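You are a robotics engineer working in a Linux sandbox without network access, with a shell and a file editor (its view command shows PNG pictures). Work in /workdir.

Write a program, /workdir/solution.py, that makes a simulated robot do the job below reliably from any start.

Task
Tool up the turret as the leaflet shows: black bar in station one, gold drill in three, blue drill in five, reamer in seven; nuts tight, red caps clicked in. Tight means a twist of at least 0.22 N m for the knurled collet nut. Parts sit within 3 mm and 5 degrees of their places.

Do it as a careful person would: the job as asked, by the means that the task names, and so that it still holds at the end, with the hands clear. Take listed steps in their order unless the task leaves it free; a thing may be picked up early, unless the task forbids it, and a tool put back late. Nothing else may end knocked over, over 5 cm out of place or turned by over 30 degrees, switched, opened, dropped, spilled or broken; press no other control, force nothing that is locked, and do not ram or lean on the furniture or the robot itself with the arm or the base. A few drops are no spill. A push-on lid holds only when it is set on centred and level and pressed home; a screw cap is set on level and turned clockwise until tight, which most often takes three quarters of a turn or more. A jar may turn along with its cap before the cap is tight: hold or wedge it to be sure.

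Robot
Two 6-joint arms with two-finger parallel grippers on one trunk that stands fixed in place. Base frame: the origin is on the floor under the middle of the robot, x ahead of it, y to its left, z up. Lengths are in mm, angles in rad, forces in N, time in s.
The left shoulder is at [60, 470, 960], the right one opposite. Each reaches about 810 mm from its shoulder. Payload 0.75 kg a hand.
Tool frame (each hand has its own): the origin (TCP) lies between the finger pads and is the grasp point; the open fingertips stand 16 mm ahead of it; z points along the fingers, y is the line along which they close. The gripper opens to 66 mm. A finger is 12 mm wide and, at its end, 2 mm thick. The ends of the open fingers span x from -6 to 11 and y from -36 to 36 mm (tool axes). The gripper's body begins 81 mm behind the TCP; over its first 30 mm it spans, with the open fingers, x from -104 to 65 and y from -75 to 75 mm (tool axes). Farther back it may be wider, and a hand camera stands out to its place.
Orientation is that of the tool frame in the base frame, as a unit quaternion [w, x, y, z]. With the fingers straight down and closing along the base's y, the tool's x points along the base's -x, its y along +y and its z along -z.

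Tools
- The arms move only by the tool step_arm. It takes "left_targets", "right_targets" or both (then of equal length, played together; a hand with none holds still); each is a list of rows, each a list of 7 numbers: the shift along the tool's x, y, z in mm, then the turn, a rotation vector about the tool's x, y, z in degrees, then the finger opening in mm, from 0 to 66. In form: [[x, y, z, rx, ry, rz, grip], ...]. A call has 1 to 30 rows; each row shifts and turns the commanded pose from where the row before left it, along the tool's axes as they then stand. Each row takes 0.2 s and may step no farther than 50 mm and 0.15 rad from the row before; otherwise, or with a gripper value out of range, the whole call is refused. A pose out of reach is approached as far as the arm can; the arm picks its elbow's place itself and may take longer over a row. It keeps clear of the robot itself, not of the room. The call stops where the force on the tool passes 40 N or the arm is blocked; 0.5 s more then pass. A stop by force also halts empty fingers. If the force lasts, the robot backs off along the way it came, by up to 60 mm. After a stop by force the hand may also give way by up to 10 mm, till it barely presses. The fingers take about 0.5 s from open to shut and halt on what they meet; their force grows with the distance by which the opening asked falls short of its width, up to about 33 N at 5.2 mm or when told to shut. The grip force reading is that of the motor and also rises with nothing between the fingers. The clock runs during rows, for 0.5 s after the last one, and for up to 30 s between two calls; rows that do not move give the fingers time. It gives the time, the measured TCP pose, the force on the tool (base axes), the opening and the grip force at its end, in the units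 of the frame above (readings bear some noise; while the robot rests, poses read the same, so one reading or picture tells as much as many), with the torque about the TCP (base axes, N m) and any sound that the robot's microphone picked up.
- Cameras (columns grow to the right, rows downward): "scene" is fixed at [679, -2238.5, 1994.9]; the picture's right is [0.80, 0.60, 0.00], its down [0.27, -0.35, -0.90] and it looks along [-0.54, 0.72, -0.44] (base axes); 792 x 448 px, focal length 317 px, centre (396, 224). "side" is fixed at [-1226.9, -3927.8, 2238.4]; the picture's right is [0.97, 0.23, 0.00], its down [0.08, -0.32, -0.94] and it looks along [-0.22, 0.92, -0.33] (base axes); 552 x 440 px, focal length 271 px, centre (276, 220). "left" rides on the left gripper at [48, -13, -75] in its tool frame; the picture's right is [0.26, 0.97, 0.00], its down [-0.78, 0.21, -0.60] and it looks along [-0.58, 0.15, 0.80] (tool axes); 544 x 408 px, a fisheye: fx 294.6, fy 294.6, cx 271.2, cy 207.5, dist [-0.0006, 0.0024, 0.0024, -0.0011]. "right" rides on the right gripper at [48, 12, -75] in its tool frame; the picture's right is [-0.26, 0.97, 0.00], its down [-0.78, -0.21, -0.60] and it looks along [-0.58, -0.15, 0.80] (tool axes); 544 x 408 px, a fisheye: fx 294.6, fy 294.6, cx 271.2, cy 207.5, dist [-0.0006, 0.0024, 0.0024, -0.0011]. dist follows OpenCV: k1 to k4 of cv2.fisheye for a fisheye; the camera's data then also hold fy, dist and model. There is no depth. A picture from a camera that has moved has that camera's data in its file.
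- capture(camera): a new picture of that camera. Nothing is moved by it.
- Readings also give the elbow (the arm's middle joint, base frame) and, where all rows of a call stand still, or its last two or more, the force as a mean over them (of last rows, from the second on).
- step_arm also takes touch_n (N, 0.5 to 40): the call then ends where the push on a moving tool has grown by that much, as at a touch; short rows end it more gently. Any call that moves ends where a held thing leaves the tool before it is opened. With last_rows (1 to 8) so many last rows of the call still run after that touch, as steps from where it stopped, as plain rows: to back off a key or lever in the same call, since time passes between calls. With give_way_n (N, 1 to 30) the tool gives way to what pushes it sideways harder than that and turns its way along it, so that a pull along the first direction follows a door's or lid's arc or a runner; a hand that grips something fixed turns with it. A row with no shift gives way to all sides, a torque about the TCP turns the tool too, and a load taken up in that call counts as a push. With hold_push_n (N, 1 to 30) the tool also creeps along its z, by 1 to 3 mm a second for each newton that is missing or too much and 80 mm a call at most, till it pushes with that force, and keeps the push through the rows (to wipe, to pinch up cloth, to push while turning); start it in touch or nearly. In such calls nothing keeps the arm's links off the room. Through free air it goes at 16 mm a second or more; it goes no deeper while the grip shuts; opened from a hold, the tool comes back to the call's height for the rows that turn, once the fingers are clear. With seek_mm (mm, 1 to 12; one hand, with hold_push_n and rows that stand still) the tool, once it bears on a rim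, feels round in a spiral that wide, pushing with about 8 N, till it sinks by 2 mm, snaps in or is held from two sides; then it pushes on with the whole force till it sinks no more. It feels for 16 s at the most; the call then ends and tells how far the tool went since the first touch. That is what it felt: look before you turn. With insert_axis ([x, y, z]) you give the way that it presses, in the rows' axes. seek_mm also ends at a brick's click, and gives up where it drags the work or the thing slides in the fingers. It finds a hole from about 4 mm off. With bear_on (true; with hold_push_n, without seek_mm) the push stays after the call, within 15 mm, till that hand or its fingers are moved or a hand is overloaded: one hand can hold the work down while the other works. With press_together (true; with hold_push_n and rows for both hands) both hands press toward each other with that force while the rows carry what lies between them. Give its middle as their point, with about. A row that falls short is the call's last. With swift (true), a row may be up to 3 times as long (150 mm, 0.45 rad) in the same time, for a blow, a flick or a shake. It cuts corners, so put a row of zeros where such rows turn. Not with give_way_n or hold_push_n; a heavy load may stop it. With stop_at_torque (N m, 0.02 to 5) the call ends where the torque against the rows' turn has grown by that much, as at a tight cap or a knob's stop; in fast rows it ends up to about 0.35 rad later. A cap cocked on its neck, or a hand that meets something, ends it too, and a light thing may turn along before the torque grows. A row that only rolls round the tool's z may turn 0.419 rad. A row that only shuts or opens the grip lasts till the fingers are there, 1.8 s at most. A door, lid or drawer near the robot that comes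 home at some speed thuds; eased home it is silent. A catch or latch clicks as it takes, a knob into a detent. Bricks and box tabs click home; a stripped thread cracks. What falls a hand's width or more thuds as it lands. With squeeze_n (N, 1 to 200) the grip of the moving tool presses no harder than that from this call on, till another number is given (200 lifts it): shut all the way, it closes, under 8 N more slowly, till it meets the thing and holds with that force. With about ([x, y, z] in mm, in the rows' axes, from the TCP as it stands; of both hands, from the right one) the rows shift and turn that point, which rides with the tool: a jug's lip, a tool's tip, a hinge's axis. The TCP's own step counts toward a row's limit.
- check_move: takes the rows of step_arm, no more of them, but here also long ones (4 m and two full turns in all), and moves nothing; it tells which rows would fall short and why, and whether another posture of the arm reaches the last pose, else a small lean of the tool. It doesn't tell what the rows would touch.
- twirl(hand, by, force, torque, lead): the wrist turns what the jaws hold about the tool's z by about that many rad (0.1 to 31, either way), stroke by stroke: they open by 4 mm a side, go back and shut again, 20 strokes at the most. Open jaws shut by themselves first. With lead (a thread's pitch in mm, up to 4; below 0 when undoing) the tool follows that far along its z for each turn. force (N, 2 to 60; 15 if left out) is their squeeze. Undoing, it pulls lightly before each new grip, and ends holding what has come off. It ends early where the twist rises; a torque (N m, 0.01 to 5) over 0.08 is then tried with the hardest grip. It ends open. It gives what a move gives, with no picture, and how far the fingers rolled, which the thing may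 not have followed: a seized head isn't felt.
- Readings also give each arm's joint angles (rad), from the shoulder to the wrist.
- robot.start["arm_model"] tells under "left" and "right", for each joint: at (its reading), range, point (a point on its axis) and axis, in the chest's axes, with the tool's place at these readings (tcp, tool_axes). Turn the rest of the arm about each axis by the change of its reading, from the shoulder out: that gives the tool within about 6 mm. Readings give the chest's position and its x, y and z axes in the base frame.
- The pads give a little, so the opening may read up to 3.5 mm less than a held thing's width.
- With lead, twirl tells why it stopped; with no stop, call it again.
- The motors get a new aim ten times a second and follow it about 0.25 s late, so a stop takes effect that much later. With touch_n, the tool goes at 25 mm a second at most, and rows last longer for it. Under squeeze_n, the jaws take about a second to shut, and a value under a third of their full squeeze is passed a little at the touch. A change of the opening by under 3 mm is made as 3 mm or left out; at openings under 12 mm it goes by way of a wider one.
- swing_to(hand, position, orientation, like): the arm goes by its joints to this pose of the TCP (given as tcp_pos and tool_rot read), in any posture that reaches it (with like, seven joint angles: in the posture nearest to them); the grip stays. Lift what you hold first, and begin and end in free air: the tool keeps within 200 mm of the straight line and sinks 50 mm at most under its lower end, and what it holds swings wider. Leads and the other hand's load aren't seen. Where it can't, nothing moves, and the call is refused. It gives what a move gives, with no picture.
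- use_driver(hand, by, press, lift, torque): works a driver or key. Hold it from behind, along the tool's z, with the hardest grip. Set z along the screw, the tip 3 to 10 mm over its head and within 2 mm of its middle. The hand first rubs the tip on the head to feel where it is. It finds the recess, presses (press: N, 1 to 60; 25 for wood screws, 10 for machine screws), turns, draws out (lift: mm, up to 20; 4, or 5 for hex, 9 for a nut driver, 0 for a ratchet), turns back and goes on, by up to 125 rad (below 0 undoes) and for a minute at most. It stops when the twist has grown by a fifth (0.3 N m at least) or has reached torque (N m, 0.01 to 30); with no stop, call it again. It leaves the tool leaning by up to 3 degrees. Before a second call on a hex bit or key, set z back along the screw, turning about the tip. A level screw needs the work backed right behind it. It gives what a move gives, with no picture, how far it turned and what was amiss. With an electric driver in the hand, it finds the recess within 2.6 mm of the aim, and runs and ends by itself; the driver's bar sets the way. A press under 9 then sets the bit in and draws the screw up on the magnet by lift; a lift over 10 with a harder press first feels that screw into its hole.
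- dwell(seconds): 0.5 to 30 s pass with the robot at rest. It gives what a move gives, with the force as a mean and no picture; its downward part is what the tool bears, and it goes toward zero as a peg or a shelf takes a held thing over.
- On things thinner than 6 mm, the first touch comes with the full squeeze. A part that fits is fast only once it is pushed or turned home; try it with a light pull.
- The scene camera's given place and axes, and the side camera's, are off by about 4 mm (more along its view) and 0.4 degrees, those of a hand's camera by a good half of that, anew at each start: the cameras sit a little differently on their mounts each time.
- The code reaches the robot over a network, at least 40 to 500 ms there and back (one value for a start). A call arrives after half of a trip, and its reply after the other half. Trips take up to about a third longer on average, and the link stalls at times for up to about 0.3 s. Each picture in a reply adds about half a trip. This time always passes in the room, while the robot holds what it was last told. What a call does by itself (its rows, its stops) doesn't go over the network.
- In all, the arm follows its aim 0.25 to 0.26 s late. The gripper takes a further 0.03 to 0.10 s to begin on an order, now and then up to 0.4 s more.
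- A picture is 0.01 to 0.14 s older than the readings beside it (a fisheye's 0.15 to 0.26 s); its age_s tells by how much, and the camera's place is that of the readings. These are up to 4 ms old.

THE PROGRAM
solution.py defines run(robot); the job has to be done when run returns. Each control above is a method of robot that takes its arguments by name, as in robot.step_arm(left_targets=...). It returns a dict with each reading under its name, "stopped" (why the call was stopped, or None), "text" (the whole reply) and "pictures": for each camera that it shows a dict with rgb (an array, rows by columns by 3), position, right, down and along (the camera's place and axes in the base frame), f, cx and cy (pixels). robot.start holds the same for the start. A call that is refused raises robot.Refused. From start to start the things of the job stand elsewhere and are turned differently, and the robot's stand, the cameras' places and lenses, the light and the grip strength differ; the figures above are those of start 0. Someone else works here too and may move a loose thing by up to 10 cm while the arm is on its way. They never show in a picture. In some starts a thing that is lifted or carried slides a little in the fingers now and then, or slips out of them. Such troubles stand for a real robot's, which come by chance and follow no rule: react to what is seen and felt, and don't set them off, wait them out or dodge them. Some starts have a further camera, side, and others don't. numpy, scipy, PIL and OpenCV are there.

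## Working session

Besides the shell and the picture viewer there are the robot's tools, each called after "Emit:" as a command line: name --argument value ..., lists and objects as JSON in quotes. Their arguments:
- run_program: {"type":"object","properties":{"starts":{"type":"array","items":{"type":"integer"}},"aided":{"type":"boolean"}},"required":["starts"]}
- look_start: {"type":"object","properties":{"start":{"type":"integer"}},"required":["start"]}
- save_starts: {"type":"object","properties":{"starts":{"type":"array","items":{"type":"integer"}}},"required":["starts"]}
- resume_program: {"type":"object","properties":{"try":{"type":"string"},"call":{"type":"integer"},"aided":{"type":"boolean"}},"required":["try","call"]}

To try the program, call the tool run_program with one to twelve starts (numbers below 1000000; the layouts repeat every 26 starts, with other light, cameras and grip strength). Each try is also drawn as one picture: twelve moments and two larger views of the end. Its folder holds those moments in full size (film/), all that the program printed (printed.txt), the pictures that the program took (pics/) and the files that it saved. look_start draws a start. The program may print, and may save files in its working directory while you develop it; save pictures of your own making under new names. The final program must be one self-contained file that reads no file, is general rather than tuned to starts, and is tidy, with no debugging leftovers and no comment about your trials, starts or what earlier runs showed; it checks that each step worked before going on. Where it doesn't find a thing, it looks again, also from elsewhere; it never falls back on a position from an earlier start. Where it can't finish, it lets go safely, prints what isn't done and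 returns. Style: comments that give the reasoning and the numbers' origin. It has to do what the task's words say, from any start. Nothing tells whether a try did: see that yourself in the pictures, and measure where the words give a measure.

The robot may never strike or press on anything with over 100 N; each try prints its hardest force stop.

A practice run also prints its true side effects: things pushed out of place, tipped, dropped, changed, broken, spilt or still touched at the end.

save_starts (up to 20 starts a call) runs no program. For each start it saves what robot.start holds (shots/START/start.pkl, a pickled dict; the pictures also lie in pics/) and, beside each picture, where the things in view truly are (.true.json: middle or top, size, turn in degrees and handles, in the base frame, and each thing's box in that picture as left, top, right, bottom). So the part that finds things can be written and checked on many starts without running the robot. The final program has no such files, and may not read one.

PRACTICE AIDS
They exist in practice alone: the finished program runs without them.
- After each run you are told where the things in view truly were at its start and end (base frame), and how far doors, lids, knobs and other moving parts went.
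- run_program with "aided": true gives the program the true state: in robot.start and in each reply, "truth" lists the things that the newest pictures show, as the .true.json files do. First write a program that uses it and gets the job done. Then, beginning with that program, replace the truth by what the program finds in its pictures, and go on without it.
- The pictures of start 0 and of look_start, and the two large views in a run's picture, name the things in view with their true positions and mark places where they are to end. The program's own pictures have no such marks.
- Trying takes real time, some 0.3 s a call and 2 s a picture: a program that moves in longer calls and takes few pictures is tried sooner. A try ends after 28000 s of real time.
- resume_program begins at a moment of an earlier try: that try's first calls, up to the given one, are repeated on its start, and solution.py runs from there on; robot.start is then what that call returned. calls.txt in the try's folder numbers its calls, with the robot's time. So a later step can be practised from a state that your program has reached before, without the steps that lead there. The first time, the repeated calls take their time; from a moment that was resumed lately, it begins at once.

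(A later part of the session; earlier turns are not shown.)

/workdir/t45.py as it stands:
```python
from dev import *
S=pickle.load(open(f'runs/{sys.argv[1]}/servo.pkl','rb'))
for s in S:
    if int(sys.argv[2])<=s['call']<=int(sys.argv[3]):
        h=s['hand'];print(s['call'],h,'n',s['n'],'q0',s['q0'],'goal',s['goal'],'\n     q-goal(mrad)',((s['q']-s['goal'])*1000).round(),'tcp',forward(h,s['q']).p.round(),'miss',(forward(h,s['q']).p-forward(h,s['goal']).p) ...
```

```bash
cd /workdir && cat src/a_geom.py | sed -n 1,270p
```

```text
import math
from functools import cached_property, lru_cache

import cv2
import numpy as np
from scipy.spatial.transform import Rotation

# Lengths are in mm and angles in rad, in the robot's base frame, unless a name says otherwise.
HANDS = ("left", "right")
OTHER = {"left": "right", "right": "left"}
UP = np.array([0.0, 0.0, 1.0])
DEG = math.pi / 180


# ---------------------------------------------------------------------------------- geometry
def norm(v):
    return math.sqrt(float(np.dot(v, v)))


def unit(v):
    return np.asarray(v, float) / (norm(v) + 1e-12)


def cross(a, b):
    a, b = np.asarray(a), np.asarray(b)
    return np.stack([a[..., 1] * b[..., 2] - a[..., 2] * b[..., 1],
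                     a[..., 2] * b[..., 0] - a[..., 0] * b[..., 2],
                     a[..., 0] * b[..., 1] - a[..., 1] * b[..., 0]], -1)


def wrap(a):
    return (a + math.pi) % (2 * math.pi) - math.pi


def angle_between(a, b):
    return math.atan2(norm(cross(a, b)), float(np.dot(a, b)))


def turn(w):
    """The rotation matrix of a rotation vector."""
    return cv2.Rodrigues(np.asarray(w, float))[0]


def turn_of(R):
    return Rotation.from_matrix(R).as_rotvec()


def turn_onto(a, b):
    """The least rotation that takes direction a to direction b."""
    axis = cross(a, b)
    return turn((unit(axis) if norm(axis) > 1e-9 else across(a)[0]) * angle_between(a, b))


def about_z(a):
    c, s = math.cos(a), math.sin(a)
    return np.array([[c, -s, 0], [s, c, 0], [0, 0, 1.0]])


def about_y(a):
    c, s = math.cos(a), math.sin(a)
    return np.array([[c, 0, s], [0, 1.0, 0], [-s, 0, c]])


def across(axis):
    """Two unit vectors square to the axis and to each other."""
    u = unit(cross(UP if abs(axis[2]) < 0.9 else [0, 1.0, 0], axis))
    return u, cross(axis, u)


def heading(v):
    return math.atan2(v[1], v[0])


def flat(a):
    return np.array([math.cos(a), math.sin(a), 0.0])


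def along(axis):
    """Axes with z along this one and y level."""
    return about_z(heading(axis)) @ about_y(angle_between(UP, axis))


class Pose:
    """A rigid frame: p is its origin, the columns of R are its axes."""

    def __init__(self, p, R=None):
        self.p = np.array(p, float)
        self.R = np.eye(3) if R is None else R

    def __matmul__(self, other):
        return Pose(self.p + self.R @ other.p, self.R @ other.R)

    def __call__(self, points):
        return np.asarray(points, float) @ self.R.T + self.p

    def inv(self):
        return Pose(-self.R.T @ self.p, self.R.T)

    def shifted(self, d):
        return Pose(self.p + d, self.R)

    def nudged(self, step):
        """Shifted by step[:3] and turned about its own origin by the rotation vector step[3:]."""
        return Pose(self.p + step[:3], turn(step[3:]) @ self.R)

    def turned(self, R, centre):
        return Pose(centre + R @ (self.p - centre), R @ self.R)

    def step_to(self, other):
        return np.r_[other.p - self.p, turn_of(other.R @ self.R.T)]


def aimed(towards, lean):
    """Tool axes with the fingers down, leaning so that they point towards that heading.

    The fingers close level. With a lean above 0 the camera is under the hand.
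    """
    return about_z(towards) @ about_y(-lean) @ np.diag([-1.0, 1.0, -1.0])


# -------------------------------------------------------------------------------- kinematics
# The links of robot.start["arm_model"], folded back to zero joint angles: a shoulder, an offset
# elbow and a wrist whose three axes meet. The arms are mirror images, hence the sign.
UPPER_ARM = np.array([59.6, 0.0, 300.0])
FOREARM, WRIST_TO_TCP = 300.0, 199.7
MIRROR = {"left": -1, "right": 1}
SHOULDER = {"left": np.array([60.0, 470.0, 960.0]), "right": np.array([60.0, -470.0, 960.0])}
REAL_JOINTS = [0, 1, 3, 4, 5, 6]  # the third of the seven readings is no joint
# Plans keep within the joints' ranges less a reserve, which is for the corrections on the way. The
# elbow and the wrist also keep from going straight, where a small move needs a large one of a joint.
JOINT_LOW = np.array([-1.9, -1.7, 0.38, -2.9, 0.20, -2.97])
JOINT_HIGH = np.array([1.9, 1.18, 2.95, 2.9, 2.14, 2.97])
JOINT_RESERVE = np.array([0.07, 0.07, 0.15, 0.07, 0.07, 0.07])


def links(hand, q):
    """The tool's pose, the joints' places (shoulder, elbow, wrist) and their six axes."""
    s = MIRROR[hand]
    R1 = about_z(s * q[0])
    R2 = R1 @ about_y(q[1])
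    R3 = R2 @ about_y(q[2])
    R4 = R3 @ about_z(s * q[3])
    R6 = R4 @ about_y(q[4]) @ about_z(s * q[5])
    elbow = SHOULDER[hand] + R2 @ UPPER_ARM
    wrist = elbow + R3[:, 2] * FOREARM
    axes = np.array([s * UP, R1[:, 1], R1[:, 1], s * R3[:, 2], R4[:, 1], s * R6[:, 2]])
    return Pose(wrist + R6[:, 2] * WRIST_TO_TCP, R6), np.array([SHOULDER[hand], elbow, wrist]), axes


def forward(hand, q):
    return links(hand, q)[0]


def jacobian(hand, q, point=None):
    """Shift of the point (the TCP if none is given) and turn of the tool for each joint."""
    tool, places, axes = links(hand, q)
    lever = (tool.p if point is None else point) - places[[0, 0, 1, 2, 2, 2]]
    return np.hstack([cross(axes, lever), axes]).T


def inverse(hand, pose):
    """The joint angles for a tool pose, elbow up and wrist bent down; None if it is too far."""
    s = MIRROR[hand]
    w = pose.p - pose.R[:, 2] * WRIST_TO_TCP - SHOULDER[hand]
    upper, offset = norm(UPPER_ARM), math.atan2(UPPER_ARM[0], UPPER_ARM[2])
    c = (w @ w - upper ** 2 - FOREARM ** 2) / (2 * upper * FOREARM)
    if abs(c) > 1:
        return None
    bend = math.acos(c)
    swing = heading(w)
    lift = (math.atan2(math.hypot(w[0], w[1]), w[2]) - offset
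            - math.atan2(FOREARM * math.sin(bend), upper + FOREARM * c))
    M = (about_z(swing) @ about_y(lift + bend + offset)).T @ pose.R
    return np.array([s * swing, lift, bend + offset, s * math.atan2(M[1, 2], M[0, 2]),
                     math.acos(max(-1.0, min(1.0, M[2, 2]))), s * math.atan2(M[2, 1], -M[2, 0])])


def joint_room(q):
    """How far the nearest joint is from the end of its usable range; below 0 outside it."""
    return -1.0 if q is None else float(min((q - JOINT_LOW).min(), (JOINT_HIGH - q).min()))


def beyond_reserve(q):
    return q is None or bool(((q < JOINT_LOW - JOINT_RESERVE) | (q > JOINT_HIGH + JOINT_RESERVE)).any())


# ------------------------------------------------------------------------------------ solids
class Prism:
    """An upright convex prism; corners go counter-clockwise in the frame of the pose."""

    def __init__(self, name, pose, corners, low, high):
        self.name, self.pose, self.low, self.high = name, pose, low, high
        self.corners = np.asarray(corners, float)
        sides = np.roll(self.corners, -1, 0) - self.corners
        out = np.c_[sides[:, 1], -sides[:, 0], np.zeros(len(sides))]
        out /= np.linalg.norm(out, axis=1)[:, None]
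        self.normals = np.vstack([out, UP, -UP]) @ pose.R.T
        self.offsets = np.r_[(out[:, :2] * self.corners).sum(1), high, -low] + self.normals @ pose.p
        middle = self.corners.mean(0)
        self.centre = pose([*middle, (low + high) / 2])
        self.reach = math.hypot(np.linalg.norm(self.corners - middle, axis=1).max(), (high - low) / 2)

    def distance(self, points):
        d = points @ self.normals.T - self.offsets
        side, top = d[..., :-2].max(-1), d[..., -2:].max(-1)
        return np.where((side > 0) & (top > 0), np.hypot(side, top), np.maximum(side, top))

    def hides(self, eye, points, grow=0.0):
        """Whether the line from the eye to each point passes through the solid."""
        gap = self.offsets + grow - self.normals @ eye
        rate = (points - eye) @ self.normals.T
        t = gap / np.where(np.abs(rate) < 1e-9, 1e-9, rate)
        enter = np.where(rate < 0, t, 0).max(-1)
        leave = np.where(rate >= 0, t, 1).min(-1)
        return np.maximum(enter, 0) < np.minimum(leave, 1)


class Rod:
    """A cylinder from the foot along the axis."""

    def __init__(self, name, foot, axis, length, radius):
        self.name, self.foot, self.axis, self.length, self.radius = name, foot, axis, length, radius
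        self.centre = foot + axis * length / 2
        self.reach = math.hypot(radius, length / 2)

    def distance(self, points):
        d = points - self.centre
        along = d @ self.axis
        side = np.sqrt(np.maximum((d * d).sum(-1) - along ** 2, 0)) - self.radius
        end = np.abs(along) - self.length / 2
        return np.where((side > 0) & (end > 0), np.hypot(side, end), np.maximum(side, end))

    def hides(self, eye, points, grow=0.0):
        e, d = eye - self.centre, points - eye
        e_along, d_along = e @ self.axis, d @ self.axis
        d_along = np.where(np.abs(d_along) < 1e-9, 1e-9, d_along)
        a = np.maximum((d * d).sum(-1) - d_along ** 2, 1e-9)
        b = d @ e - d_along * e_along
        disc = b * b - a * (e @ e - e_along ** 2 - (self.radius + grow) ** 2)
        root = np.sqrt(np.maximum(disc, 0))
        half = self.length / 2 + grow
        t1, t2 = (-half - e_along) / d_along, (half - e_along) / d_along
        enter = np.maximum(np.maximum((-b - root) / a, np.minimum(t1, t2)), 0)
        leave = np.minimum(np.minimum((-b + root) / a, np.maximum(t1, t2)), 1)
        return (disc > 0) & (enter < leave)


def rectangle(x0, x1, y0, y1):
    return [(x0, y0), (x1, y0), (x1, y1), (x0, y1)]


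def hidden(solids, eye, points, grow=0.0):
    out = np.zeros(points.shape[:-1], bool)
    if out.size == 0:
        return out
    cloud = points.reshape(-1, 3)
    middle = cloud.mean(0)
    spread = np.sqrt(((cloud - middle) ** 2).sum(1).max())
    sight = middle - eye
    for solid in solids:
        t = min(1.0, max(0.0, (solid.centre - eye) @ sight / (sight @ sight)))
        if norm(eye + t * sight - solid.centre) < solid.reach + spread + 2 * abs(grow):
            out |= solid.hides(eye, points, grow)
    return out
```

```bash
cd /workdir && ulimit -v 3000000; for r in 2 6 22; do grep -n -B3 "not arrived" runs/039_start$r/log.txt | cut -c1-220; done; python3 t45.py 039_start6 549 556 | cut -c1-230; echo; python3 t45.py 039_start22 896 901 | cut -c1-230
```

```text
380-   feel_down True 2.3,-0.5,20.2(0) 1.9,1.0,16.8(-2) 0.2,0.3,10.1(2) 0.1,0.7,8.1(-1) -0.3,0.4,5.3(0) -0.3,0.6,2.6(0) -0.2,0.8,0.7(-1) -0.1,0.4,-1.6(-0) 0.5,0.6,-3.8(-0) 0.5,0.4,-6.4(0) F [1.4 0.8 3.3] lead [0. 0. 0.] 
381-   lower None 0.5,0.7,32.4(0) 0.2,0.7,22.3(0) 0.2,0.8,12.9(-1) 0.0,0.8,2.6(0) -0.0,0.5,-0.7(0) 0.5,0.9,-1.9(-2) 1.1,1.1,-2.0(-5) 1.5,1.4,-2.1(-8) F [ 4.6  6.2 12.7] lead [-0.9 -0.7 -7.5] call 1486
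382- AT the black bar of station 1 v [224] a0.67 c0.92 n77 [ 0.2 -0.5 65.6] home True T[-0.1  1.9  0.4] t0/0 y-57 t 2952.6
383:PRINT Looking round: the right arm has not arrived. call 1493
137-   swing 410>170 got 0.7 [ 1.8  0.8 -6.3] F [-15.9  14.1   1.5] tw 0.28
138- AT the collet nut of station 7 v [83] a0.54 c0.22 n133 [ 1.5  0.  95.8] home True T[-1.5 -0.  -3.7] t0/0 y-85 t 858.1
139-PRINT At the collet nut of station 7: it has not come down its thread. call 551
140:PRINT Withdrawing: the left arm has not arrived. call 554
229-   swing 490>310 got 0.0 [ 1.  -3.  -5.3] F [-11.  -13.9   4.8] tw 0.21
230- AT the collet nut of station 3 v [124] a0.66 c0.44 n136 [ 0.7 -0.8 91.4] home True T[-0.6  0.9  0.7] t0/0 y115 t 1389.0
231-PRINT At the collet nut of station 3: it has not come down its thread. call 897
232:PRINT Withdrawing: the right arm has not arrived. call 900
--
294-STATE 20 call 1127 t 1748.5
295-DO the boring holder of station 1 1 f 0
296-TAKE boring holder left lean 140 h54 spin 350 open 62 cost 0.4 [-26.1 451.5  69.5] lift 22.0 call 1127 t 1748.5
297:PRINT At the boring holder of station 1: the right arm has not arrived. call 1129
549 left n 1 q0 [ 0.71  0.87  0.88  0.13  1.54 -2.54] goal [ 0.71  0.87  0.84  0.13  1.58 -2.53] 
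     q-goal(mrad) [  2.   1.  14.  -1. -10.  -2.] tcp [448. 105. 863.] miss [-2.   0.1 -4.6] F [-10.6   9.8  -2.5] M [-0.15 -0.12 -0.01] None
550 left n 3 q0 [ 0.71  0.87  0.86  0.13  1.57 -2.54] goal [ 0.7   0.89  0.72  0.13  1.69 -2.53] 
     q-goal(mrad) [ 1. -2.  2. -4.  1.  4.] tcp [455. 105. 898.] miss [0.  0.6 0.6] F [-12.8  10.2  -3. ] M [-0.08 -0.21 -0.03] None
554 left n 12 q0 [ 0.7   0.88  0.73  0.12  1.69 -2.53] goal [ 0.   -0.55  2.    0.    1.6   0.  ] 
     q-goal(mrad) [ -266.  -230.  -581.   328.   585. -1596.] tcp [ 137.  437. 1271.] miss [-133.   -33.5  187.3] F [ 2.2 -0.9  6.5] M [ 0.04 -0.12  0.21] None
555 left n 5 q0 [-0.27 -0.78  1.42  0.33  2.19 -1.6 ] goal [ 0.   -0.55  2.    0.    1.6   0.  ] 
     q-goal(mrad) [ 6. -1.  3.  0.  6. -4.] tcp [ 268.  469. 1083.] miss [-1.7 -1.3 -0.8] F [0.4 2.5 4.4] M [-0.06  0.16 -0.15] None
556 left n 3 q0 [ 0.01 -0.55  2.    0.    1.61 -0.  ] goal [-0.08 -0.15  2.13  0.08  1.04 -0.24] 
     q-goal(mrad) [ 1.  1.  2. -3.  2.  8.] tcp [375. 481. 948.] miss [-1.1  0.2 -1.1] F [ 1.4 -1.   3.9] M [0.03 0.15 0.1 ] None

896 right n 3 q0 [ 0.89  0.94  0.83 -0.55  1.49  1.83] goal [ 0.91  0.93  0.74 -0.55  1.59  1.8 ] 
     q-goal(mrad) [-2. -2.  7.  4. -2.  5.] tcp [480. -95. 892.] miss [-0.3 -0.8 -1.1] F [ -8.7 -10.9  -1.4] M [0.17 0.01 0.02] None
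900 right n 10 q0 [ 0.92  0.93  0.74 -0.54  1.59  1.81] goal [ 0.   -0.55  2.    0.    1.6   0.  ] 
     q-goal(mrad) [-409.  -80. -424.  161.  335.  139.] tcp [ 223. -508. 1222.] miss [-47.  -38.1 137.9] F [1.4 1.4 5.2] M [-0.02  0.12 -0.09] None
901 right n 2 q0 [-0.41 -0.63  1.58  0.16  1.94  0.14] goal [ 0.   -0.55  2.    0.    1.6   0.  ] 
     q-goal(mrad) [-7.  9. -0.  4. -7. -4.] tcp [ 273. -471. 1082.] miss [ 2.5 -0.6 -1.7] F [-0.2 -0.8  4.4] M [ 0.08  0.12 -0.07] None
```

```bash
cd /workdir && ls runs/039_start6 | grep -v state_ | head; sed -n 550,557p runs/039_start6/calls.txt | cut -c1-400; echo; sed -n 897,902p runs/039_start22/calls.txt | cut -c1-400; sed -n 1,111p src/e_room.py
```

```text
calls.txt
film
film.png
log.txt
pics
printed.txt
servo.pkl
solution.py
views.pkl
550 858.1 s step_arm
551 858.2 s capture
552 865.2 s step_arm
553 870.0 s step_arm
554 870.8 s step_arm
555 874.8 s step_arm
556 877.0 s step_arm
557 877.1 s capture

897 1389.1 s capture
898 1396.0 s step_arm
899 1400.0 s step_arm
900 1401.1 s step_arm
901 1402.9 s step_arm
902 1404.7 s step_arm


# ------------------------------------------------------------------------------ keeping clear
def balls_along(a, b, first, last):
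    """Overlapping balls (x, y, z, radius) from a to b."""
    a, b = np.r_[a, first], np.r_[b, last]
    return np.linspace(a, b, max(2, math.ceil(norm(b[:3] - a[:3]) / (0.9 * max(first, last))) + 1))


# The hand, as one hand's camera shows the other: fingers, rail, camera, bracket and wrist. The
# balls behind the fingers are 4 mm too large, as the arm's place is less sure than the tool's.
FINGER_BALLS = np.vstack(
    [balls_along((tip, 1.3, 14.6), (pad, 4.5, 0), 1.8, 3.8) for tip, pad in ((0.6, -3.5), (3.8, 2.5), (7.1, 8.5))]
    + [balls_along((pad, 6.3, -6), (root, 16, -50), 5.3, 11) for pad, root in ((-4.5, -17), (2, 0), (8, 18))]
    + [balls_along((-14, 18, -68), (14, 18, -68), 13, 13)])
PALM_BALLS = np.vstack(
    [balls_along((x, -66, -86), (x, 66, -86), 14, 14) for x in (-10, 10)]
    + [balls_along((30, 11, -85), (51, 13, -82), 12, 14), balls_along((-28, 0, -94), (-28, 0, -120), 16, 20)]
    + [balls_along((-60, y, -122), (-92, y, -112), 18, 19) for y in (-12, 12)]
    + [balls_along((0, 0, -118), (0, 0, -200), 25, 36)]) + [0, 0, 0, 4]
LINK_RADIUS = 42.0


@lru_cache(maxsize=64)
def hand_balls(hand, opening):
    fingers = [(FINGER_BALLS + [0, opening / 2, 0, 0]) * [1, side, 1, 1] for side in (-1, 1)]
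    return np.vstack(fingers + [PALM_BALLS * [1, MIRROR[hand], 1, 1]])


def link_balls(places):
    share = np.linspace(0, 1, 7)[:, None]
    points = np.vstack([places[0] + share * (places[1] - places[0]), places[1] + share * (places[2] - places[1])])
    return np.c_[points[4:], np.full(len(points) - 4, LINK_RADIUS)]


def placed(balls, pose):
    return np.c_[pose(balls[:, :3]), balls[:, 3]]


class Balls:
    """A solid made of balls."""

    def __init__(self, name, balls):
        self.name, self.points, self.radii = name, balls[:, :3], balls[:, 3]
        self.centre = self.points.mean(0)
        self.reach = float((np.linalg.norm(self.points - self.centre, axis=1) + self.radii).max())

    def distance(self, points):
        return (np.linalg.norm(points[..., None, :] - self.points, axis=-1) - self.radii).min(-1)

    def hides(self, eye, points, grow=0.0):
        rays, centres = (points - eye).reshape(-1, 3), self.points - eye
        length = np.linalg.norm(rays, axis=1)[:, None] + 1e-9

        def meets(some, middles, radii):
            along = rays[some] @ middles.T / length[some]
            nearest = np.clip(along, 0, length[some])
            return ((middles ** 2).sum(1) - 2 * along * nearest + nearest ** 2 < (radii + grow) ** 2).any(1)

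        out = meets(slice(None), (self.centre - eye)[None], self.reach)
        close = np.flatnonzero(out)
        for some in np.array_split(close, len(close) // 1000 + 1):  # in pieces, to save memory
            out[some] = meets(some, centres, self.radii)
        return out.reshape(points.shape[:-1])


def clearance(balls, solids, enough=40.0):
    """The least gap between the balls and the solids, where that is less than enough."""
    points, radii = balls[:, :3], balls[:, 3]
    low, high = (points - radii[:, None]).min(0), (points + radii[:, None]).max(0)
    least = enough
    for solid in solids:
        if norm(solid.centre - np.clip(solid.centre, low, high)) - solid.reach < least:
            near = ((points - solid.centre) ** 2).sum(1) < (solid.reach + radii + max(least, 0)) ** 2
            if near.any():
                least = min(least, float((solid.distance(points[near]) - radii[near]).min()))
    return least


# The robot stops short of its own trunk, a plate with a pedestal under each shoulder. These
# bounds are those at which check_move begins to say so.
TRUNK = [Prism("trunk", Pose(np.zeros(3)), rectangle(-250, 180, -590, 590), 700, 840)] + [
    Rod("pedestal", shoulder - 120 * UP, UP, 170, 100) for shoulder in SHOULDER.values()]


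def trunk_gap(hand, q):
    """How far the arm is from the trunk by its readings, which are what the robot goes by."""
    tool, places, _ = links(hand, q)
    if min(tool.p[0], places[2, 0]) > 310:
        return math.inf
    return clearance(np.vstack([placed(hand_balls(hand, 50), tool), link_balls(places)]), TRUNK)


def usable(hand, q):
    return joint_room(q) > 0 and trunk_gap(hand, q) > 0


def raised(hand, q, height):
    """The posture that much higher: straight up, or where that would stretch the arm, about the shoulder."""
    tool = forward(hand, q)
    swing = height / max(norm((tool.p - SHOULDER[hand])[:2]), 200)
    straight_up = inverse(hand, tool.shifted(UP * height))
    if joint_room(straight_up) > 0 and straight_up[2] > 0.8 and np.abs(straight_up - q).max() < 1.2:
        return straight_up
    return np.clip(q + swing * np.array([0, -1, 0, 0, math.cos(q[3]), 0]), JOINT_LOW, JOINT_HIGH)


def between(path, step=0.06):
    """The path with postures put in so that no joint moves more than a step."""
    return [a + (b - a) * share for a, b in zip(path, path[1:])
            for share in np.linspace(0, 1, math.ceil(np.abs(b - a).max() / step) + 1)[1:]]
```

```bash
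cd /workdir && ulimit -v 3000000; cat runs/039_start2/printed.txt | cut -c1-200; cat runs/039_start7/printed.txt | cut -c1-200; grep -n -A8 "TAKE .*chuck" runs/039_start2/log.txt | cut -c1-200 | head -70; sed -n 1,131p src/d_parts.py
```

```text
At the chuck with the reamer for station 7: the left arm has no clear way.
At the collet nut of station 3: it has not come down its thread.
At the chuck with the gold drill for station 3: the right arm was stopped in row 3 (right hand): the force on the tool passed its limit at 40 N (the readings are from after the stop); the commanded po
Putting down the chuck with the gold drill: the right arm was stopped in row 3 (right hand): the force on the tool passed its limit at 40 N (the readings are from after the stop); the commanded pose i
Putting down the chuck with the gold drill: the right arm was stopped in row 2 (right hand): the held thing left the tool; the commanded pose is now the measured one.
At the chuck with the gold drill for station 3: the left arm has no clear way.
Looking round: the right arm has not arrived.
The turret is tooled up.
At the chuck with the reamer for station 7: the left arm was stopped in row 4 (left hand): the force on the tool passed its limit at 40 N (the readings are from after the stop); the commanded pose is 
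Putting down the chuck with the reamer: the left arm was stopped in row 3 (left hand): the force on the tool passed its limit at 40 N (the readings are from after the stop); the commanded pose is now 
Putting down the chuck with the reamer: the left arm was stopped in row 3 (left hand): the held thing left the tool; the commanded pose is now the measured one.
At the chuck with the reamer for station 7: the right arm has no clear way.
The turret is tooled up.
256:TAKE chuck with the gold drill right lean 20 h80 spin 10 open 58 cost 0.0 [  0.2 -83.1  24.9] lift 62.0 call 1018 t 2142.8
257-  confirm v [145, 146] [1, 1] a0.64 c0.99 d [-0.4  1.1 -0.4] 
258-      !! 1030 stopped in row 3 (right hand): the force on the tool passed its limit at 40 N (the readings are from after the stop); the commanded pose is now the measured one None
259-PRINT At the chuck with the gold drill for station 3: the right arm was stopped in row 3 (right hand): the force on the tool passed its limit at 40 N (the readings are from after the stop); the co
260-      !! 1033 stopped in row 3 (right hand): the force on the tool passed its limit at 40 N (the readings are from after the stop); the commanded pose is now the measured one None
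261-PRINT Putting down the chuck with the gold drill: the right arm was stopped in row 3 (right hand): the force on the tool passed its limit at 40 N (the readings are from after the stop); the comman
262-      !! 1035 stopped in row 2 (right hand): the held thing left the tool; the commanded pose is now the measured one None
263-PRINT Putting down the chuck with the gold drill: the right arm was stopped in row 2 (right hand): the held thing left the tool; the commanded pose is now the measured one. call 1035
264-REVIEW red2 0.80/490 red4 0.70/548 red6 0.79/444 red8 0.83/448 chu7 0.71/1194
--
268:TAKE chuck with the gold drill right lean 40 h80 spin 30 open 58 cost 0.5 [  0.4 -82.4  26.2] lift 57.0 call 1076 t 2240.5
269-  confirm v [165, 166] [1, 1] a0.70 c1.00 d [-0.2 -0.1 -0.2] 
270-  look v167 a0.68 n254 dfoot [ 1.8  1.7 -0.6] dax 1.5 corr [ 0.   0.1 -0.1] 
271- PUT [-83.    0.   25.5] spin 300 cost 0.5 lift 62.0 w 40.5 call 1091
272-  look v168 a0.74 n254 dfoot [-0.1 -0.2  0. ] dax 0.1 corr [ 0.1  0.5 -0.1] 
273-   feel_down True 1.9,-1.3,19.1(0) 2.2,0.2,15.6(-2) 0.9,-0.2,10.8(-0) 1.1,0.2,7.5(-0) -0.0,-0.5,3.5(1) 0.2,0.8,1.6(-1) -0.1,0.6,-0.4(-1) 0.0,0.7,-2.3(-1) 0.6,0.7,-5.7(1) F [ 2.8  2.9 -3.1] lead [0
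274-   lower None 0.6,0.7,30.8(0) 0.6,0.6,22.2(-1) 0.5,0.8,12.0(0) 0.5,0.9,1.0(1) 0.7,0.7,-0.1(-2) 0.8,0.7,-0.1(-5) 0.9,0.7,-0.1(-8) F [-3.4 -3.7  4.7] lead [-0.2  0.1 -7.9] call 1109
275- AT the chuck with the gold drill for station 3 v [169] a0.65 c0.86 n290 [-0.2  0.2 25.7] home True  t 2309.7
276-SPANNER left collet holder lean 70 spin 330 call 1114
--
311:TAKE chuck with the gold drill right lean 40 h80 spin 0 open 58 cost 0.4 [-83.2   0.2  25.7] lift 62.0 call 1207 t 2479.4
312-  confirm v [190, 191] [1, 1] a0.67 c0.85 d [ 0.  -0.   0.2] 
313-  look v192 a0.72 n256 dfoot [ 0.8  0.7 -0.9] dax 0.6 corr [0.1 0.2 0.1] 
314- PUT [  0.  -83.   25.5] spin 290 cost 0.5 lift 62.0 w 41.2 call 1225
315-  look v193 a0.74 n256 dfoot [-0.1  0.1 -0. ] dax 0.1 corr [ 0.1  0.  -0.2] 
316-   feel_down True -1.0,-1.0,17.8(0) -1.0,-0.0,14.0(-1) -0.2,0.8,9.0(0) -0.5,0.2,6.2(-0) -0.0,1.2,4.5(-1) 0.3,1.1,1.3(1) -0.7,0.3,-1.6(0) -0.0,0.7,-3.0(-1) 0.1,0.8,-6.0(1) F [ 0.3  0.8 -3.1] lead [
317-   lower None 0.1,0.8,30.5(0) 0.4,0.7,21.1(-1) 0.4,0.8,11.2(-0) 0.5,0.7,1.5(-0) 0.7,0.3,0.2(-2) 1.0,0.0,0.1(-5) 1.1,-0.2,0.0(-7) F [-8.  -6.3  5.5] lead [-0.3  0.5 -7.5] call 1243
318- AT the chuck with the gold drill for station 3 v [194] a0.69 c1.00 n292 [-0.2 -0.2 25.5] home True  t 2550.4
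319-STATE 22 call 1248 t 2550.4


# ---------------------------------------------------------------------------------- the parts
class Kind:
    """A turned part. Its own frame has the origin at the foot and z along the axis.

    sections lists, from the foot up, each one's top, its radius at the bottom and at the top.
    grips are the heights to hold it at, best first; coloured is the stretch that has its colour.
    """

    def __init__(self, name, colour, sections, bore, grips, coloured=None):
        self.name, self.colour, self.bore, self.grips = name, colour, bore, grips
        tops = [top for top, _, _ in sections]
        self.sections = [(low, *section) for low, section in zip([0.0] + tops, sections)]
        self.length = tops[-1]
        self.coloured = coloured or (0.0, self.length)
        self.radius = max(r for _, _, r in sections)
        self.stands = self.length < 10 * self.radius_at(0)  # what is more slender needs a hole to stand in

    def radius_at(self, z):
        low, top, first, last = next((s for s in self.sections if z <= s[1]), self.sections[-1])
        return first + (last - first) * (z - low) / (top - low)

    def rods(self, pose):
        return [Rod(self.name, pose(UP * low), pose.R[:, 2], top - low, max(first, last))
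                for low, top, first, last in self.sections]

    @cached_property
    def balls(self):
        out = []
        for low, top, first, last in self.sections:
            size = min(6.0, (top - low) / 2)
            ring = max(first, last) - size
            for z in np.linspace(low + size, top - size, math.ceil((top - low) / (1.6 * size))):
                out += [(*(ring * flat(a))[:2], z, size)
                        for a in np.linspace(0, 2 * math.pi, 1 + round(4.5 * ring / size), endpoint=False)]
        return np.array(out)

    @cached_property
    def core(self):
        """Points that lie inside the outline from any side."""
        return np.array([UP * z + 0.55 * self.radius_at(z) * flat(1.7 * k)
                         for k, z in enumerate(np.linspace(self.coloured[0] + 3, self.coloured[1] - 3, 40))])

    def lying_axis(self, towards):
        """The axis of the part as it lies on its side, with its top end towards that heading."""
        slants = np.arange(50, 111) * DEG
        heights = [self.resting(about_y(a)[:, 2], np.zeros(3))(UP * self.balance)[2] for a in slants]
        return about_z(towards) @ about_y(slants[np.argmin(heights)])[:, 2]

    @cached_property
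    def balance(self):
        """The height of its centre of mass."""
        return np.average([(low + top) / 2 for low, top, _, _ in self.sections],
                          weights=[(top - low) * (first + last) ** 2 for low, top, first, last in self.sections])

    def lowest(self, pose):
        """The part's lowest point; on end, the middle of its lower face."""
        axis = pose.R[:, 2]
        down = unit(axis * axis[2] - UP) * (abs(axis[2]) < 0.9999)
        return min((pose.p + z * axis + r * down for low, top, first, last in self.sections
                    for z, r in ((low, first), (top, last))), key=lambda point: point[2])

    def resting(self, axis, place):
        """The pose with this axis that has the middle over the place and the lowest point on its level."""
        pose = Pose(place - axis * self.length / 2, along(axis))
        return pose.shifted(UP * (place[2] - self.lowest(pose)[2]))

    def edges(self, pose, eye, spacing=2.0):
        """The rims and the outline as they show from the eye, in the base frame."""
        eye = pose.inv()(eye)
        found = []
        for i, (low, top, first, last) in enumerate(self.sections):
            below = self.sections[i - 1][3] if i else 0.0
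            above = self.sections[i + 1][2:] if i + 1 < len(self.sections) else (0.0, 0.0)
            # A rim shows where the part steps in, or where a chamfer begins.
            for z, r, next_r in ((low, first, below), (top, last, min(above))):
                if r > next_r + 1:
                    found.append(Edges.circle(UP * z, r, round(2 * math.pi * r / spacing)))
            # Where the line of sight grazes the section, be it a cylinder or a cone.
            grazing = (first + (last - first) * (eye[2] - low) / (top - low)) / (norm(eye[:2]) + 1e-9)
            if abs(grazing) < 0.95 and top - low > 3:
                for side in (-1, 1):
                    out = flat(heading(eye) + side * math.acos(grazing))
                    found.append(Edges.line(first * out + UP * (low + 1), last * out + UP * (top - 1), spacing))
        if self.bore and eye[2] > self.length:
            found.append(Edges.circle(UP * self.length, self.bore, round(2 * math.pi * self.bore / spacing), 1))
        edges = Edges.joined(found)
        body = [Rod(self.name, UP * low, UP, top - low, min(first, last)) for low, top, first, last in self.sections]
        on_bore = edges.side.any(1)
        return edges[on_bore | ~hidden(body, eye, edges.points, -0.15)].moved(pose)


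# Measured from close pictures; the diameters also by shutting the fingers on them.
SHANK = 36.5
BORING_HOLDER = Kind("boring holder", "black", [(SHANK, 9.75, 9.75), (70, 22.8, 22.8)], 9.9, [54, 67, 19, 8], (SHANK, 70))
COLLET_HOLDER = Kind("collet holder", "steel", [(SHANK, 9.75, 9.75), (53.8, 23, 23), (75.5, 15.9, 15.9)], 12.9, [65, 48, 74, 19, 8])
SLEEVE = Kind("reducing sleeve", "brass", [(29, 9.5, 9.5), (39, 15, 15)], 6.2, [38.5, 34, 42])
COLLET = Kind("spring collet", "steel", [(28, 9.3, 12), (36.3, 12, 12), (38, 12, 10.7)], 6.2, [36, 39.5])
NUT = Kind("collet nut", "black", [(25.8, 21, 21)], 8.9, [15, 23])
CAP = Kind("red cap", "red", [(14.5, 9.0, 9.4), (26, 15.2, 15.2), (27.6, 15.2, 13.5)], 0, [25.5, 20.5, 29])
GOLD_DRILL = Kind("gold drill", "brass", [(108.5, 6, 6), (112, 6, 0.5)], 0, [52, 74, 100])
BLACK_BAR = Kind("black bar", "black", [(98, 6, 6)], 0, [52, 70, 85])
REAMER = Kind("reamer", "steel", [(102, 6, 6)], 0, [52, 74, 95])
BLUE_DRILL = Kind("blue drill", "blue", [(74.5, 6, 6), (80, 6, 0.5)], 0, [52, 68])
TOOLS = [GOLD_DRILL, BLACK_BAR, REAMER, BLUE_DRILL]
KIT = 4 * [CAP] + 2 * [COLLET_HOLDER, COLLET, NUT, BORING_HOLDER, SLEEVE] + TOOLS
NUT_FOOT, TOOL_FOOT = 66.5, 50.5  # their heights on a collet holder, with the nut turned down


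def chuck_of(tool):
    """A collet holder with its collet, tool and nut, which the nut makes one piece."""
    nut = (NUT_FOOT, NUT_FOOT + NUT.length)
    sections = [section[1:] for section in COLLET_HOLDER.sections[:2]] + [(nut[0], 15.9, 15.9), (nut[1], NUT.radius, NUT.radius)]
    sections += [(TOOL_FOOT + top, first, last) for _, top, first, last in tool.sections]
    return Kind(f"chuck with the {tool.name}", "black", sections, 0, [NUT_FOOT + 14], nut)


class Part:
    def __init__(self, kind, pose):
        self.kind = kind
        self.pose = pose  # None while it is held or lost
        self.grasp = None  # its pose in the frame of the tool that holds it
        self.step = None  # the step of the job that it has been fitted in

    @property
    def middle(self):
        return self.pose(UP * self.kind.length / 2)

    def solids(self, pose=None):
        return self.kind.rods(pose or self.pose)
```

```bash
cd /workdir && ulimit -v 3000000; python3 t45.py 039_start2 1025 1035 | cut -c1-230; echo;  python3 t45.py 039_start2 1083 1091 | cut -c1-230; echo; grep -n "TAKE chuck" runs/039_start7/log.txt runs/039_start2/log.txt | cut -c1-200
```

```text
1025 right n 2 q0 [ 0.54  0.39  1.68 -0.02  0.75  0.22] goal [ 0.53  0.43  1.68 -0.02  0.72  0.21] 
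     q-goal(mrad) [ 3.  1.  6.  9. -2.  1.] tcp [ 490. -219.  865.] miss [-2.7  1.4 -2.2] F [-7.4 -2.2  2.2] M [-0.13  0.14 -0.08] None
1026 right n 1 q0 [ 0.53  0.43  1.68 -0.01  0.71  0.21] goal [ 0.53  0.46  1.67 -0.02  0.69  0.21] 
     q-goal(mrad) [-0. -2.  3.  1. -3. -1.] tcp [ 496. -219.  855.] miss [-0.4 -0.1  0. ] F [-8.2 -4.1  1. ] M [-0.01  0.23 -0.1 ] None
1028 right n 1 q0 [ 0.53  0.46  1.67 -0.02  0.69  0.2 ] goal [ 0.53  0.44  1.66 -0.02  0.71  0.2 ] 
     q-goal(mrad) [ 1. 14.  0. -0.  3.  6.] tcp [ 495. -219.  856.] miss [-1.7 -0.7 -7. ] F [  2.8   3.3 -13.1] M [-0.05 -0.05  0.  ] chuck with the gold drill
1029 right n 2 q0 [ 0.53  0.46  1.66 -0.02  0.71  0.21] goal [ 0.53  0.42  1.65 -0.01  0.75  0.2 ] 
     q-goal(mrad) [  1.  36.  11.   1. -14.   6.] tcp [ 493. -220.  859.] miss [ -4.   -1.8 -20.7] F [ 12.2   7.3 -29.9] M [ 0.22 -0.27 -0.13] chuck with the gold drill
1030 right n 4 q0 [ 0.53  0.45  1.66 -0.01  0.74  0.2 ] goal [ 0.53  0.39  1.63 -0.01  0.8   0.19] 
     q-goal(mrad) [  0.  59.  26.   1. -46.   7.] tcp [ 492. -220.  860.] miss [ -4.2  -2.1 -35.3] F [2.5 1.8 0.1] M [-0.13  0.24 -0.05] chuck with the gold drill
1031 right n 1 q0 [ 0.53  0.45  1.65 -0.01  0.75  0.2 ] goal [ 0.53  0.44  1.64 -0.01  0.77  0.2 ] 
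     q-goal(mrad) [  0.  13.   8.  -1. -19.   2.] tcp [ 492. -220.  860.] miss [-0.3 -0.2 -8. ] F [  3.3   1.6 -15.6] M [ 0.28 -0.37  0.06] chuck with the gold drill
1032 right n 2 q0 [ 0.53  0.45  1.65 -0.01  0.75  0.2 ] goal [ 0.53  0.41  1.62 -0.01  0.82  0.19] 
     q-goal(mrad) [-0. 33.  2.  4. -4. -5.] tcp [ 489. -220.  867.] miss [ -2.5  -0.9 -16.8] F [ 12.9   7.6 -25.9] M [ 0.25 -0.29 -0.08] chuck with the gold drill
1033 right n 3 q0 [ 0.53  0.45  1.63 -0.    0.81  0.19] goal [ 0.53  0.39  1.6  -0.    0.86  0.19] 
     q-goal(mrad) [ 2. 55.  5.  0. -4.  5.] tcp [ 487. -221.  871.] miss [ -4.7  -1.7 -28.8] F [ 2.2  1.4 -2.1] M [-0.16  0.19 -0.07] chuck with the gold drill
1034 right n 1 q0 [ 0.53  0.45  1.61 -0.    0.86  0.2 ] goal [ 0.53  0.43  1.6  -0.    0.88  0.19] 
     q-goal(mrad) [ -0.  12.  10.  -0. -19.   1.] tcp [ 487. -221.  871.] miss [-0.4 -0.3 -8. ] F [  0.8   0.2 -15.5] M [ 0.26 -0.24  0.03] chuck with the gold drill
1035 right n 2 q0 [ 0.53  0.45  1.61 -0.    0.86  0.2 ] goal [ 0.53  0.41  1.58 -0.    0.92  0.19] 
     q-goal(mrad) [ -1. -10.  -0.   1.  12.  -3.] tcp [ 486. -222.  900.] miss [-1.  -1.2  4.5] F [2.  0.9 0.2] M [-0.01 -0.04  0.01] chuck with the gold drill

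1083 right n 2 q0 [ 0.78  0.87  0.96 -0.56  1.67  2.11] goal [ 0.76  0.86  1.01 -0.56  1.63  2.12] 
     q-goal(mrad) [-0. -0.  2.  5. -1. -3.] tcp [ 489. -209.  861.] miss [-0.8  0.2 -0.9] F [13.  12.9 -3.6] M [-0.06  0.19  0.  ] None
1084 right n 1 q0 [ 0.76  0.86  1.01 -0.56  1.62  2.12] goal [ 0.75  0.86  1.05 -0.57  1.59  2.13] 
     q-goal(mrad) [ 2. -0. -2.  1.  4.  1.] tcp [ 492. -216.  853.] miss [-0.7  0.7  0.7] F [12.5 11.9 -3.8] M [-0.06  0.18 -0.06] None
1086 right n 1 q0 [ 0.75  0.86  1.04 -0.56  1.6   2.13] goal [ 0.75  0.85  1.04 -0.56  1.61  2.12] 
     q-goal(mrad) [ -0.  11.   7.   2. -15.   8.] tcp [ 491. -216.  854.] miss [-0.1 -0.1 -7.9] F [ 6.3  4.9 -7.2] M [-0.02 -0.2  -0.1 ] chuck with the gold drill
1087 right n 2 q0 [ 0.75  0.86  1.04 -0.56  1.6   2.13] goal [ 0.75  0.83  1.02 -0.57  1.64  2.1 ] 
     q-goal(mrad) [-2. 14. -2.  4. -5. -1.] tcp [ 492. -216.  870.] miss [ 0.2 -0.5 -7.2] F [  3.5   2.6 -14.4] M [ 0.29 -0.44  0.05] chuck with the gold drill
1088 right n 2 q0 [ 0.74  0.85  1.02 -0.56  1.64  2.1 ] goal [ 0.75  0.81  1.   -0.57  1.68  2.08] 
     q-goal(mrad) [-2.  3.  4.  6.  8. -6.] tcp [ 489. -218.  891.] miss [-2.2 -2.2 -2.4] F [  2.3   4.  -13.8] M [ 0.23 -0.17  0.01] chuck with the gold drill
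1089 right n 2 q0 [ 0.75  0.82  1.01 -0.56  1.68  2.07] goal [ 0.75  0.8   0.98 -0.57  1.71  2.05] 
     q-goal(mrad) [ 0.  7. -9.  0. 10.  0.] tcp [ 491. -215.  908.] miss [-0.4  0.1 -0.7] F [  2.    1.3 -13.7] M [ 0.26 -0.02 -0.03] chuck with the gold drill

runs/039_start7/log.txt:229:TAKE chuck with the reamer left lean 20 h80 spin 10 open 58 cost 0.0 [ 0.  83.  25.5] lift 62.0 call 1013 t 1421.6
runs/039_start7/log.txt:241:TAKE chuck with the reamer left lean 40 h80 spin 190 open 58 cost 0.5 [ 0.7 83.8 25.8] lift 62.0 call 1071 t 1498.5
runs/039_start7/log.txt:293:TAKE chuck with the reamer left lean 40 h80 spin 340 open 58 cost 0.5 [-83.1  -1.2  25.3] lift 62.0 call 1211 t 1702.8
runs/039_start2/log.txt:256:TAKE chuck with the gold drill right lean 20 h80 spin 10 open 58 cost 0.0 [  0.2 -83.1  24.9] lift 62.0 call 1018 t 2142.8
runs/039_start2/log.txt:268:TAKE chuck with the gold drill right lean 40 h80 spin 30 open 58 cost 0.5 [  0.4 -82.4  26.2] lift 57.0 call 1076 t 2240.5
runs/039_start2/log.txt:311:TAKE chuck with the gold drill right lean 40 h80 spin 0 open 58 cost 0.4 [-83.2   0.2  25.7] lift 62.0 call 1207 t 2479.4
```

```bash
cd /workdir && cat src/g_find.py | sed -n 1,130p; ls ex*.py; cat ex13.py
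```

```text
# ------------------------------------------------------------------------------ finding things
def colour_ratios(view, pixels):
    """At these pixels the logarithms of red over green, of green over blue, and of green."""
    red, green, blue = np.moveaxis(np.log(np.float32(sample(view.blurred, pixels)) + 6), -1, 0)
    return np.stack([red - green, green - blue, green], -1)


def has_colour(colour, ratios):
    """Sorts colour ratios, taken against those of the bench's wood, by the parts' materials."""
    redder, yellower, lighter = np.moveaxis(ratios, -1, 0)
    grey = (redder < -0.06) & (yellower < -0.1) & (yellower > -0.55)
    return {"red": redder > 0.45, "brass": (redder < 0.45) & (yellower > 0.22), "blue": yellower < -0.55,
            "black": grey & (lighter < -0.6),
            # Steel also mirrors the wood, so only about half of it looks grey.
            "steel": grey & (lighter > -0.85)}[colour]


class Backdrop:
    """What a view should show if the bench were bare, and where it shows something else."""

    def __init__(self, view, bench, solids, wood=None):
        pixels = np.stack(np.meshgrid(np.arange(0.0, view.lens.width, 2), np.arange(0.0, view.lens.height, 2)), -1)
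        ratios, free = colour_ratios(view, pixels), view.free[::2, ::2] > 0
        self.evidence = np.zeros(free.shape, np.float32)  # 1: something else, -1: bare, 0: cannot tell
        self.wood = wood  # the table's colour; the one handed in is for views that show too little of it
        stations = [station(n)[:2] for n in range(1, 9)]
        tops = [(TABLE, 0.0, [], 0), (OCTAGON, TURRET_TOP, stations, STATION_RADIUS)] + list(RACKS.values())
        for corners, top, holes, radius in tops:
            points = view.on_level(pixels, bench.p[2] + top)
            on = free & (Prism("top", bench, corners, -99, 99).distance(points) < -3)
            local = bench.inv()(points[on])[:, :2]
            plain = ~hidden(solids + view.blockers, view.camera.p, points[on] + 3 * UP, 2.0)
            for hole in holes:
                plain &= np.linalg.norm(local - hole, axis=1) > radius + 3
            if corners is OCTAGON:
                plain &= np.linalg.norm(local, axis=1) > HUB_RADIUS + 4
            on[on] = plain
            if on.sum() < 300:
                continue
            usual = np.median(ratios[on], 0)
            off = ratios[on] - usual
            # Shadows keep the colour to within 0.05 and darken by 0.6 at most.
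            self.evidence[on] = np.where((np.hypot(off[:, 0], off[:, 1]) > 0.12) | (off[:, 2] < -0.75), 1, -1)
            if corners is TABLE and (wood is None or (on.sum() > 1500 and norm((usual - wood)[:2]) < 0.1)):
                self.wood = usual


@lru_cache(maxsize=8)
def edge_field(view):
    """Each pixel's edge strength (0 to 1) and direction, as a vector of twice its angle."""
    dx, dy = (cv2.Sobel(view.image, cv2.CV_32F, *order, scale=1 / 8) for order in ((1, 0), (0, 1)))
    xx, yy, xy = (dx * dx).mean(2), (dy * dy).mean(2), (dx * dy).mean(2)
    weight = np.clip((np.sqrt(xx + yy) - 2) / 5, 0, 1) / (xx + yy + 1e-6) * view.free
    return cv2.GaussianBlur(np.dstack([(xx - yy) * weight, 2 * xy * weight]), (0, 0), 1.3)


def ground_grid(xs, ys):
    return np.stack([*np.meshgrid(xs, ys, indexing="ij"), np.zeros((len(xs), len(ys)))], -1)


def leaflet_place(views, bench):
    """The leaflet's place on the bench: the rectangle of its size where no view shows wood."""
    size = 2.0
    xs, ys = np.arange(90, 480, size), np.arange(-460, 460, size)
    grid = bench(ground_grid(xs, ys))
    wood = np.zeros(grid.shape[:2], np.float32)
    for view in views:
        wood += (sample(view.backdrop.evidence, view.project(grid) / 2, cv2.INTER_NEAREST) < 0) & ~hidden(
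            fixture_solids(bench), view.camera.p, grid + UP)
    wood = np.minimum(wood, 1)
    rim = outline(rectangle(0, LEAFLET_DEPTH, -LEAFLET_WIDTH / 2, LEAFLET_WIDTH / 2), 0, 1)
    rim = rim[rim.points[:, 0] < 0.6 * LEAFLET_DEPTH]
    places = ground_grid(np.arange(130, 300, 3.0), np.arange(-180, 180, 5.0)).reshape(-1, 3)
    best = None
    for angle in np.arange(-21, 22, 1.5) * DEG:
        turned = rim.moved(Pose(np.zeros(3), about_z(angle)))
        merit = 0
        for step in (-9, -3, 3, 9):
            cells = ((places[:, None] + turned.points + step * turned.side)[..., :2] - [xs[0], ys[0]]) / size
            merit = merit + np.sign(step) * sample(wood, cells[..., ::-1]).mean(1)
        if best is None or merit.max() > best[0]:
            best = merit.max(), Pose(places[merit.argmax()], about_z(angle))
    return best[1]


def level_under(points, bench):
    """The height over the table of the fixture, if any, that lies under each point."""
    level = np.zeros(points.shape[:-1])
    for solid in fixture_solids(bench):
        if isinstance(solid, Prism):
            over = solid.distance(points * [1, 1, 0] + UP * (bench.p[2] + 1)) < 0
            level[over] = np.maximum(level[over], solid.high)
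    return level


class Clutter:
    """Cells over the bench, rated by how well the views agree that something stands there."""

    def __init__(self, views, bench, solids):
        size = 4.0
        grid = bench(ground_grid(np.arange(-210, 400, size), np.arange(-590, 590, size)))
        grid[..., 2] += level_under(grid, bench)
        self.cells = grid + UP * np.array([5.0, 18.0, 34.0, 60.0])[:, None, None, None]
        total, count = np.zeros((2,) + self.cells.shape[:-1], np.float32)
        for view in views:
            evidence = sample(view.backdrop.evidence, view.project(self.cells) / 2, cv2.INTER_NEAREST)
            told = evidence != 0
            evidence[told] *= ~hidden(solids, view.camera.p, self.cells[told])
            total += evidence
            count += np.abs(evidence)
        self.merit = np.array([cv2.GaussianBlur(layer, (0, 0), 5 / size) for layer in np.maximum(total / (count + 1), 0)])

    def strike_off(self, solids):
        for solid in solids:
            self.merit[solid.distance(self.cells) < 14] = 0

    def spots(self, most):
        """The best places, one by one."""
        for _ in range(most):
            if self.merit.max() < 0.1:
                return
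            spot = self.cells[np.unravel_index(self.merit.argmax(), self.merit.shape)]
            self.merit[:, np.linalg.norm((self.cells[0] - spot)[..., :2], axis=-1) < 24] = 0
            yield spot


def views_of(point, views, solids, most=5):
    """The views that show the point and its surroundings best."""
ex1.py
ex10.py
ex11.py
ex12.py
ex13.py
ex14.py
ex15.py
ex16.py
ex17.py
ex18.py
ex19.py
ex2.py
ex20.py
ex21.py
ex3.py
ex4.py
ex5.py
ex6.py
ex7.py
ex8.py
ex9.py
exhead.py
exnut.py
def run(robot):
    robot=Spy(robot);rig=Rig(robot);sc=Scout(rig);cal=rig.calibration
    try:
        sc.find_bench();log(len(SAVED),rig.reply['time'],sc.bench.p)
        sc.take_stock();log(len(SAVED),rig.reply['time'],'missing',[k.name for k in sc.missing()])
        T=truth_parts(robot);robot.O=O=truth_origin(T);dump_state(robot,sc,'survey')
        pickle.dump(T,open('truth.pkl','wb'))
        out=[]
        for p in sc.parts:
            m=sc.bench.inv()(p.middle)+O
            t=min((t for t in T if KN.get(t['name']) is p.kind),key=lambda t:norm(t['centre']-m))
            e=norm(t['centre']-m);tl=angle_between(p.pose.R[:,2],UP)/DEG
            if e>1.8 or abs(tl-t['tilt'])>2 or tl>2: out.append('%s e%.1f t%d/%d'%(p.kind.name,e,tl,t['tilt']))
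        t=[t for t in T if t['name']=='leaflet'][0]
        log('leaflet',sc.leaflet.p,(sc.leaflet([96.5,0,0])+O-t['centre'])[:2],heading(sc.leaflet.R[:,0])/DEG-90-t['yaw'],out)
    finally:
        if sc.missing(): save_views()
```

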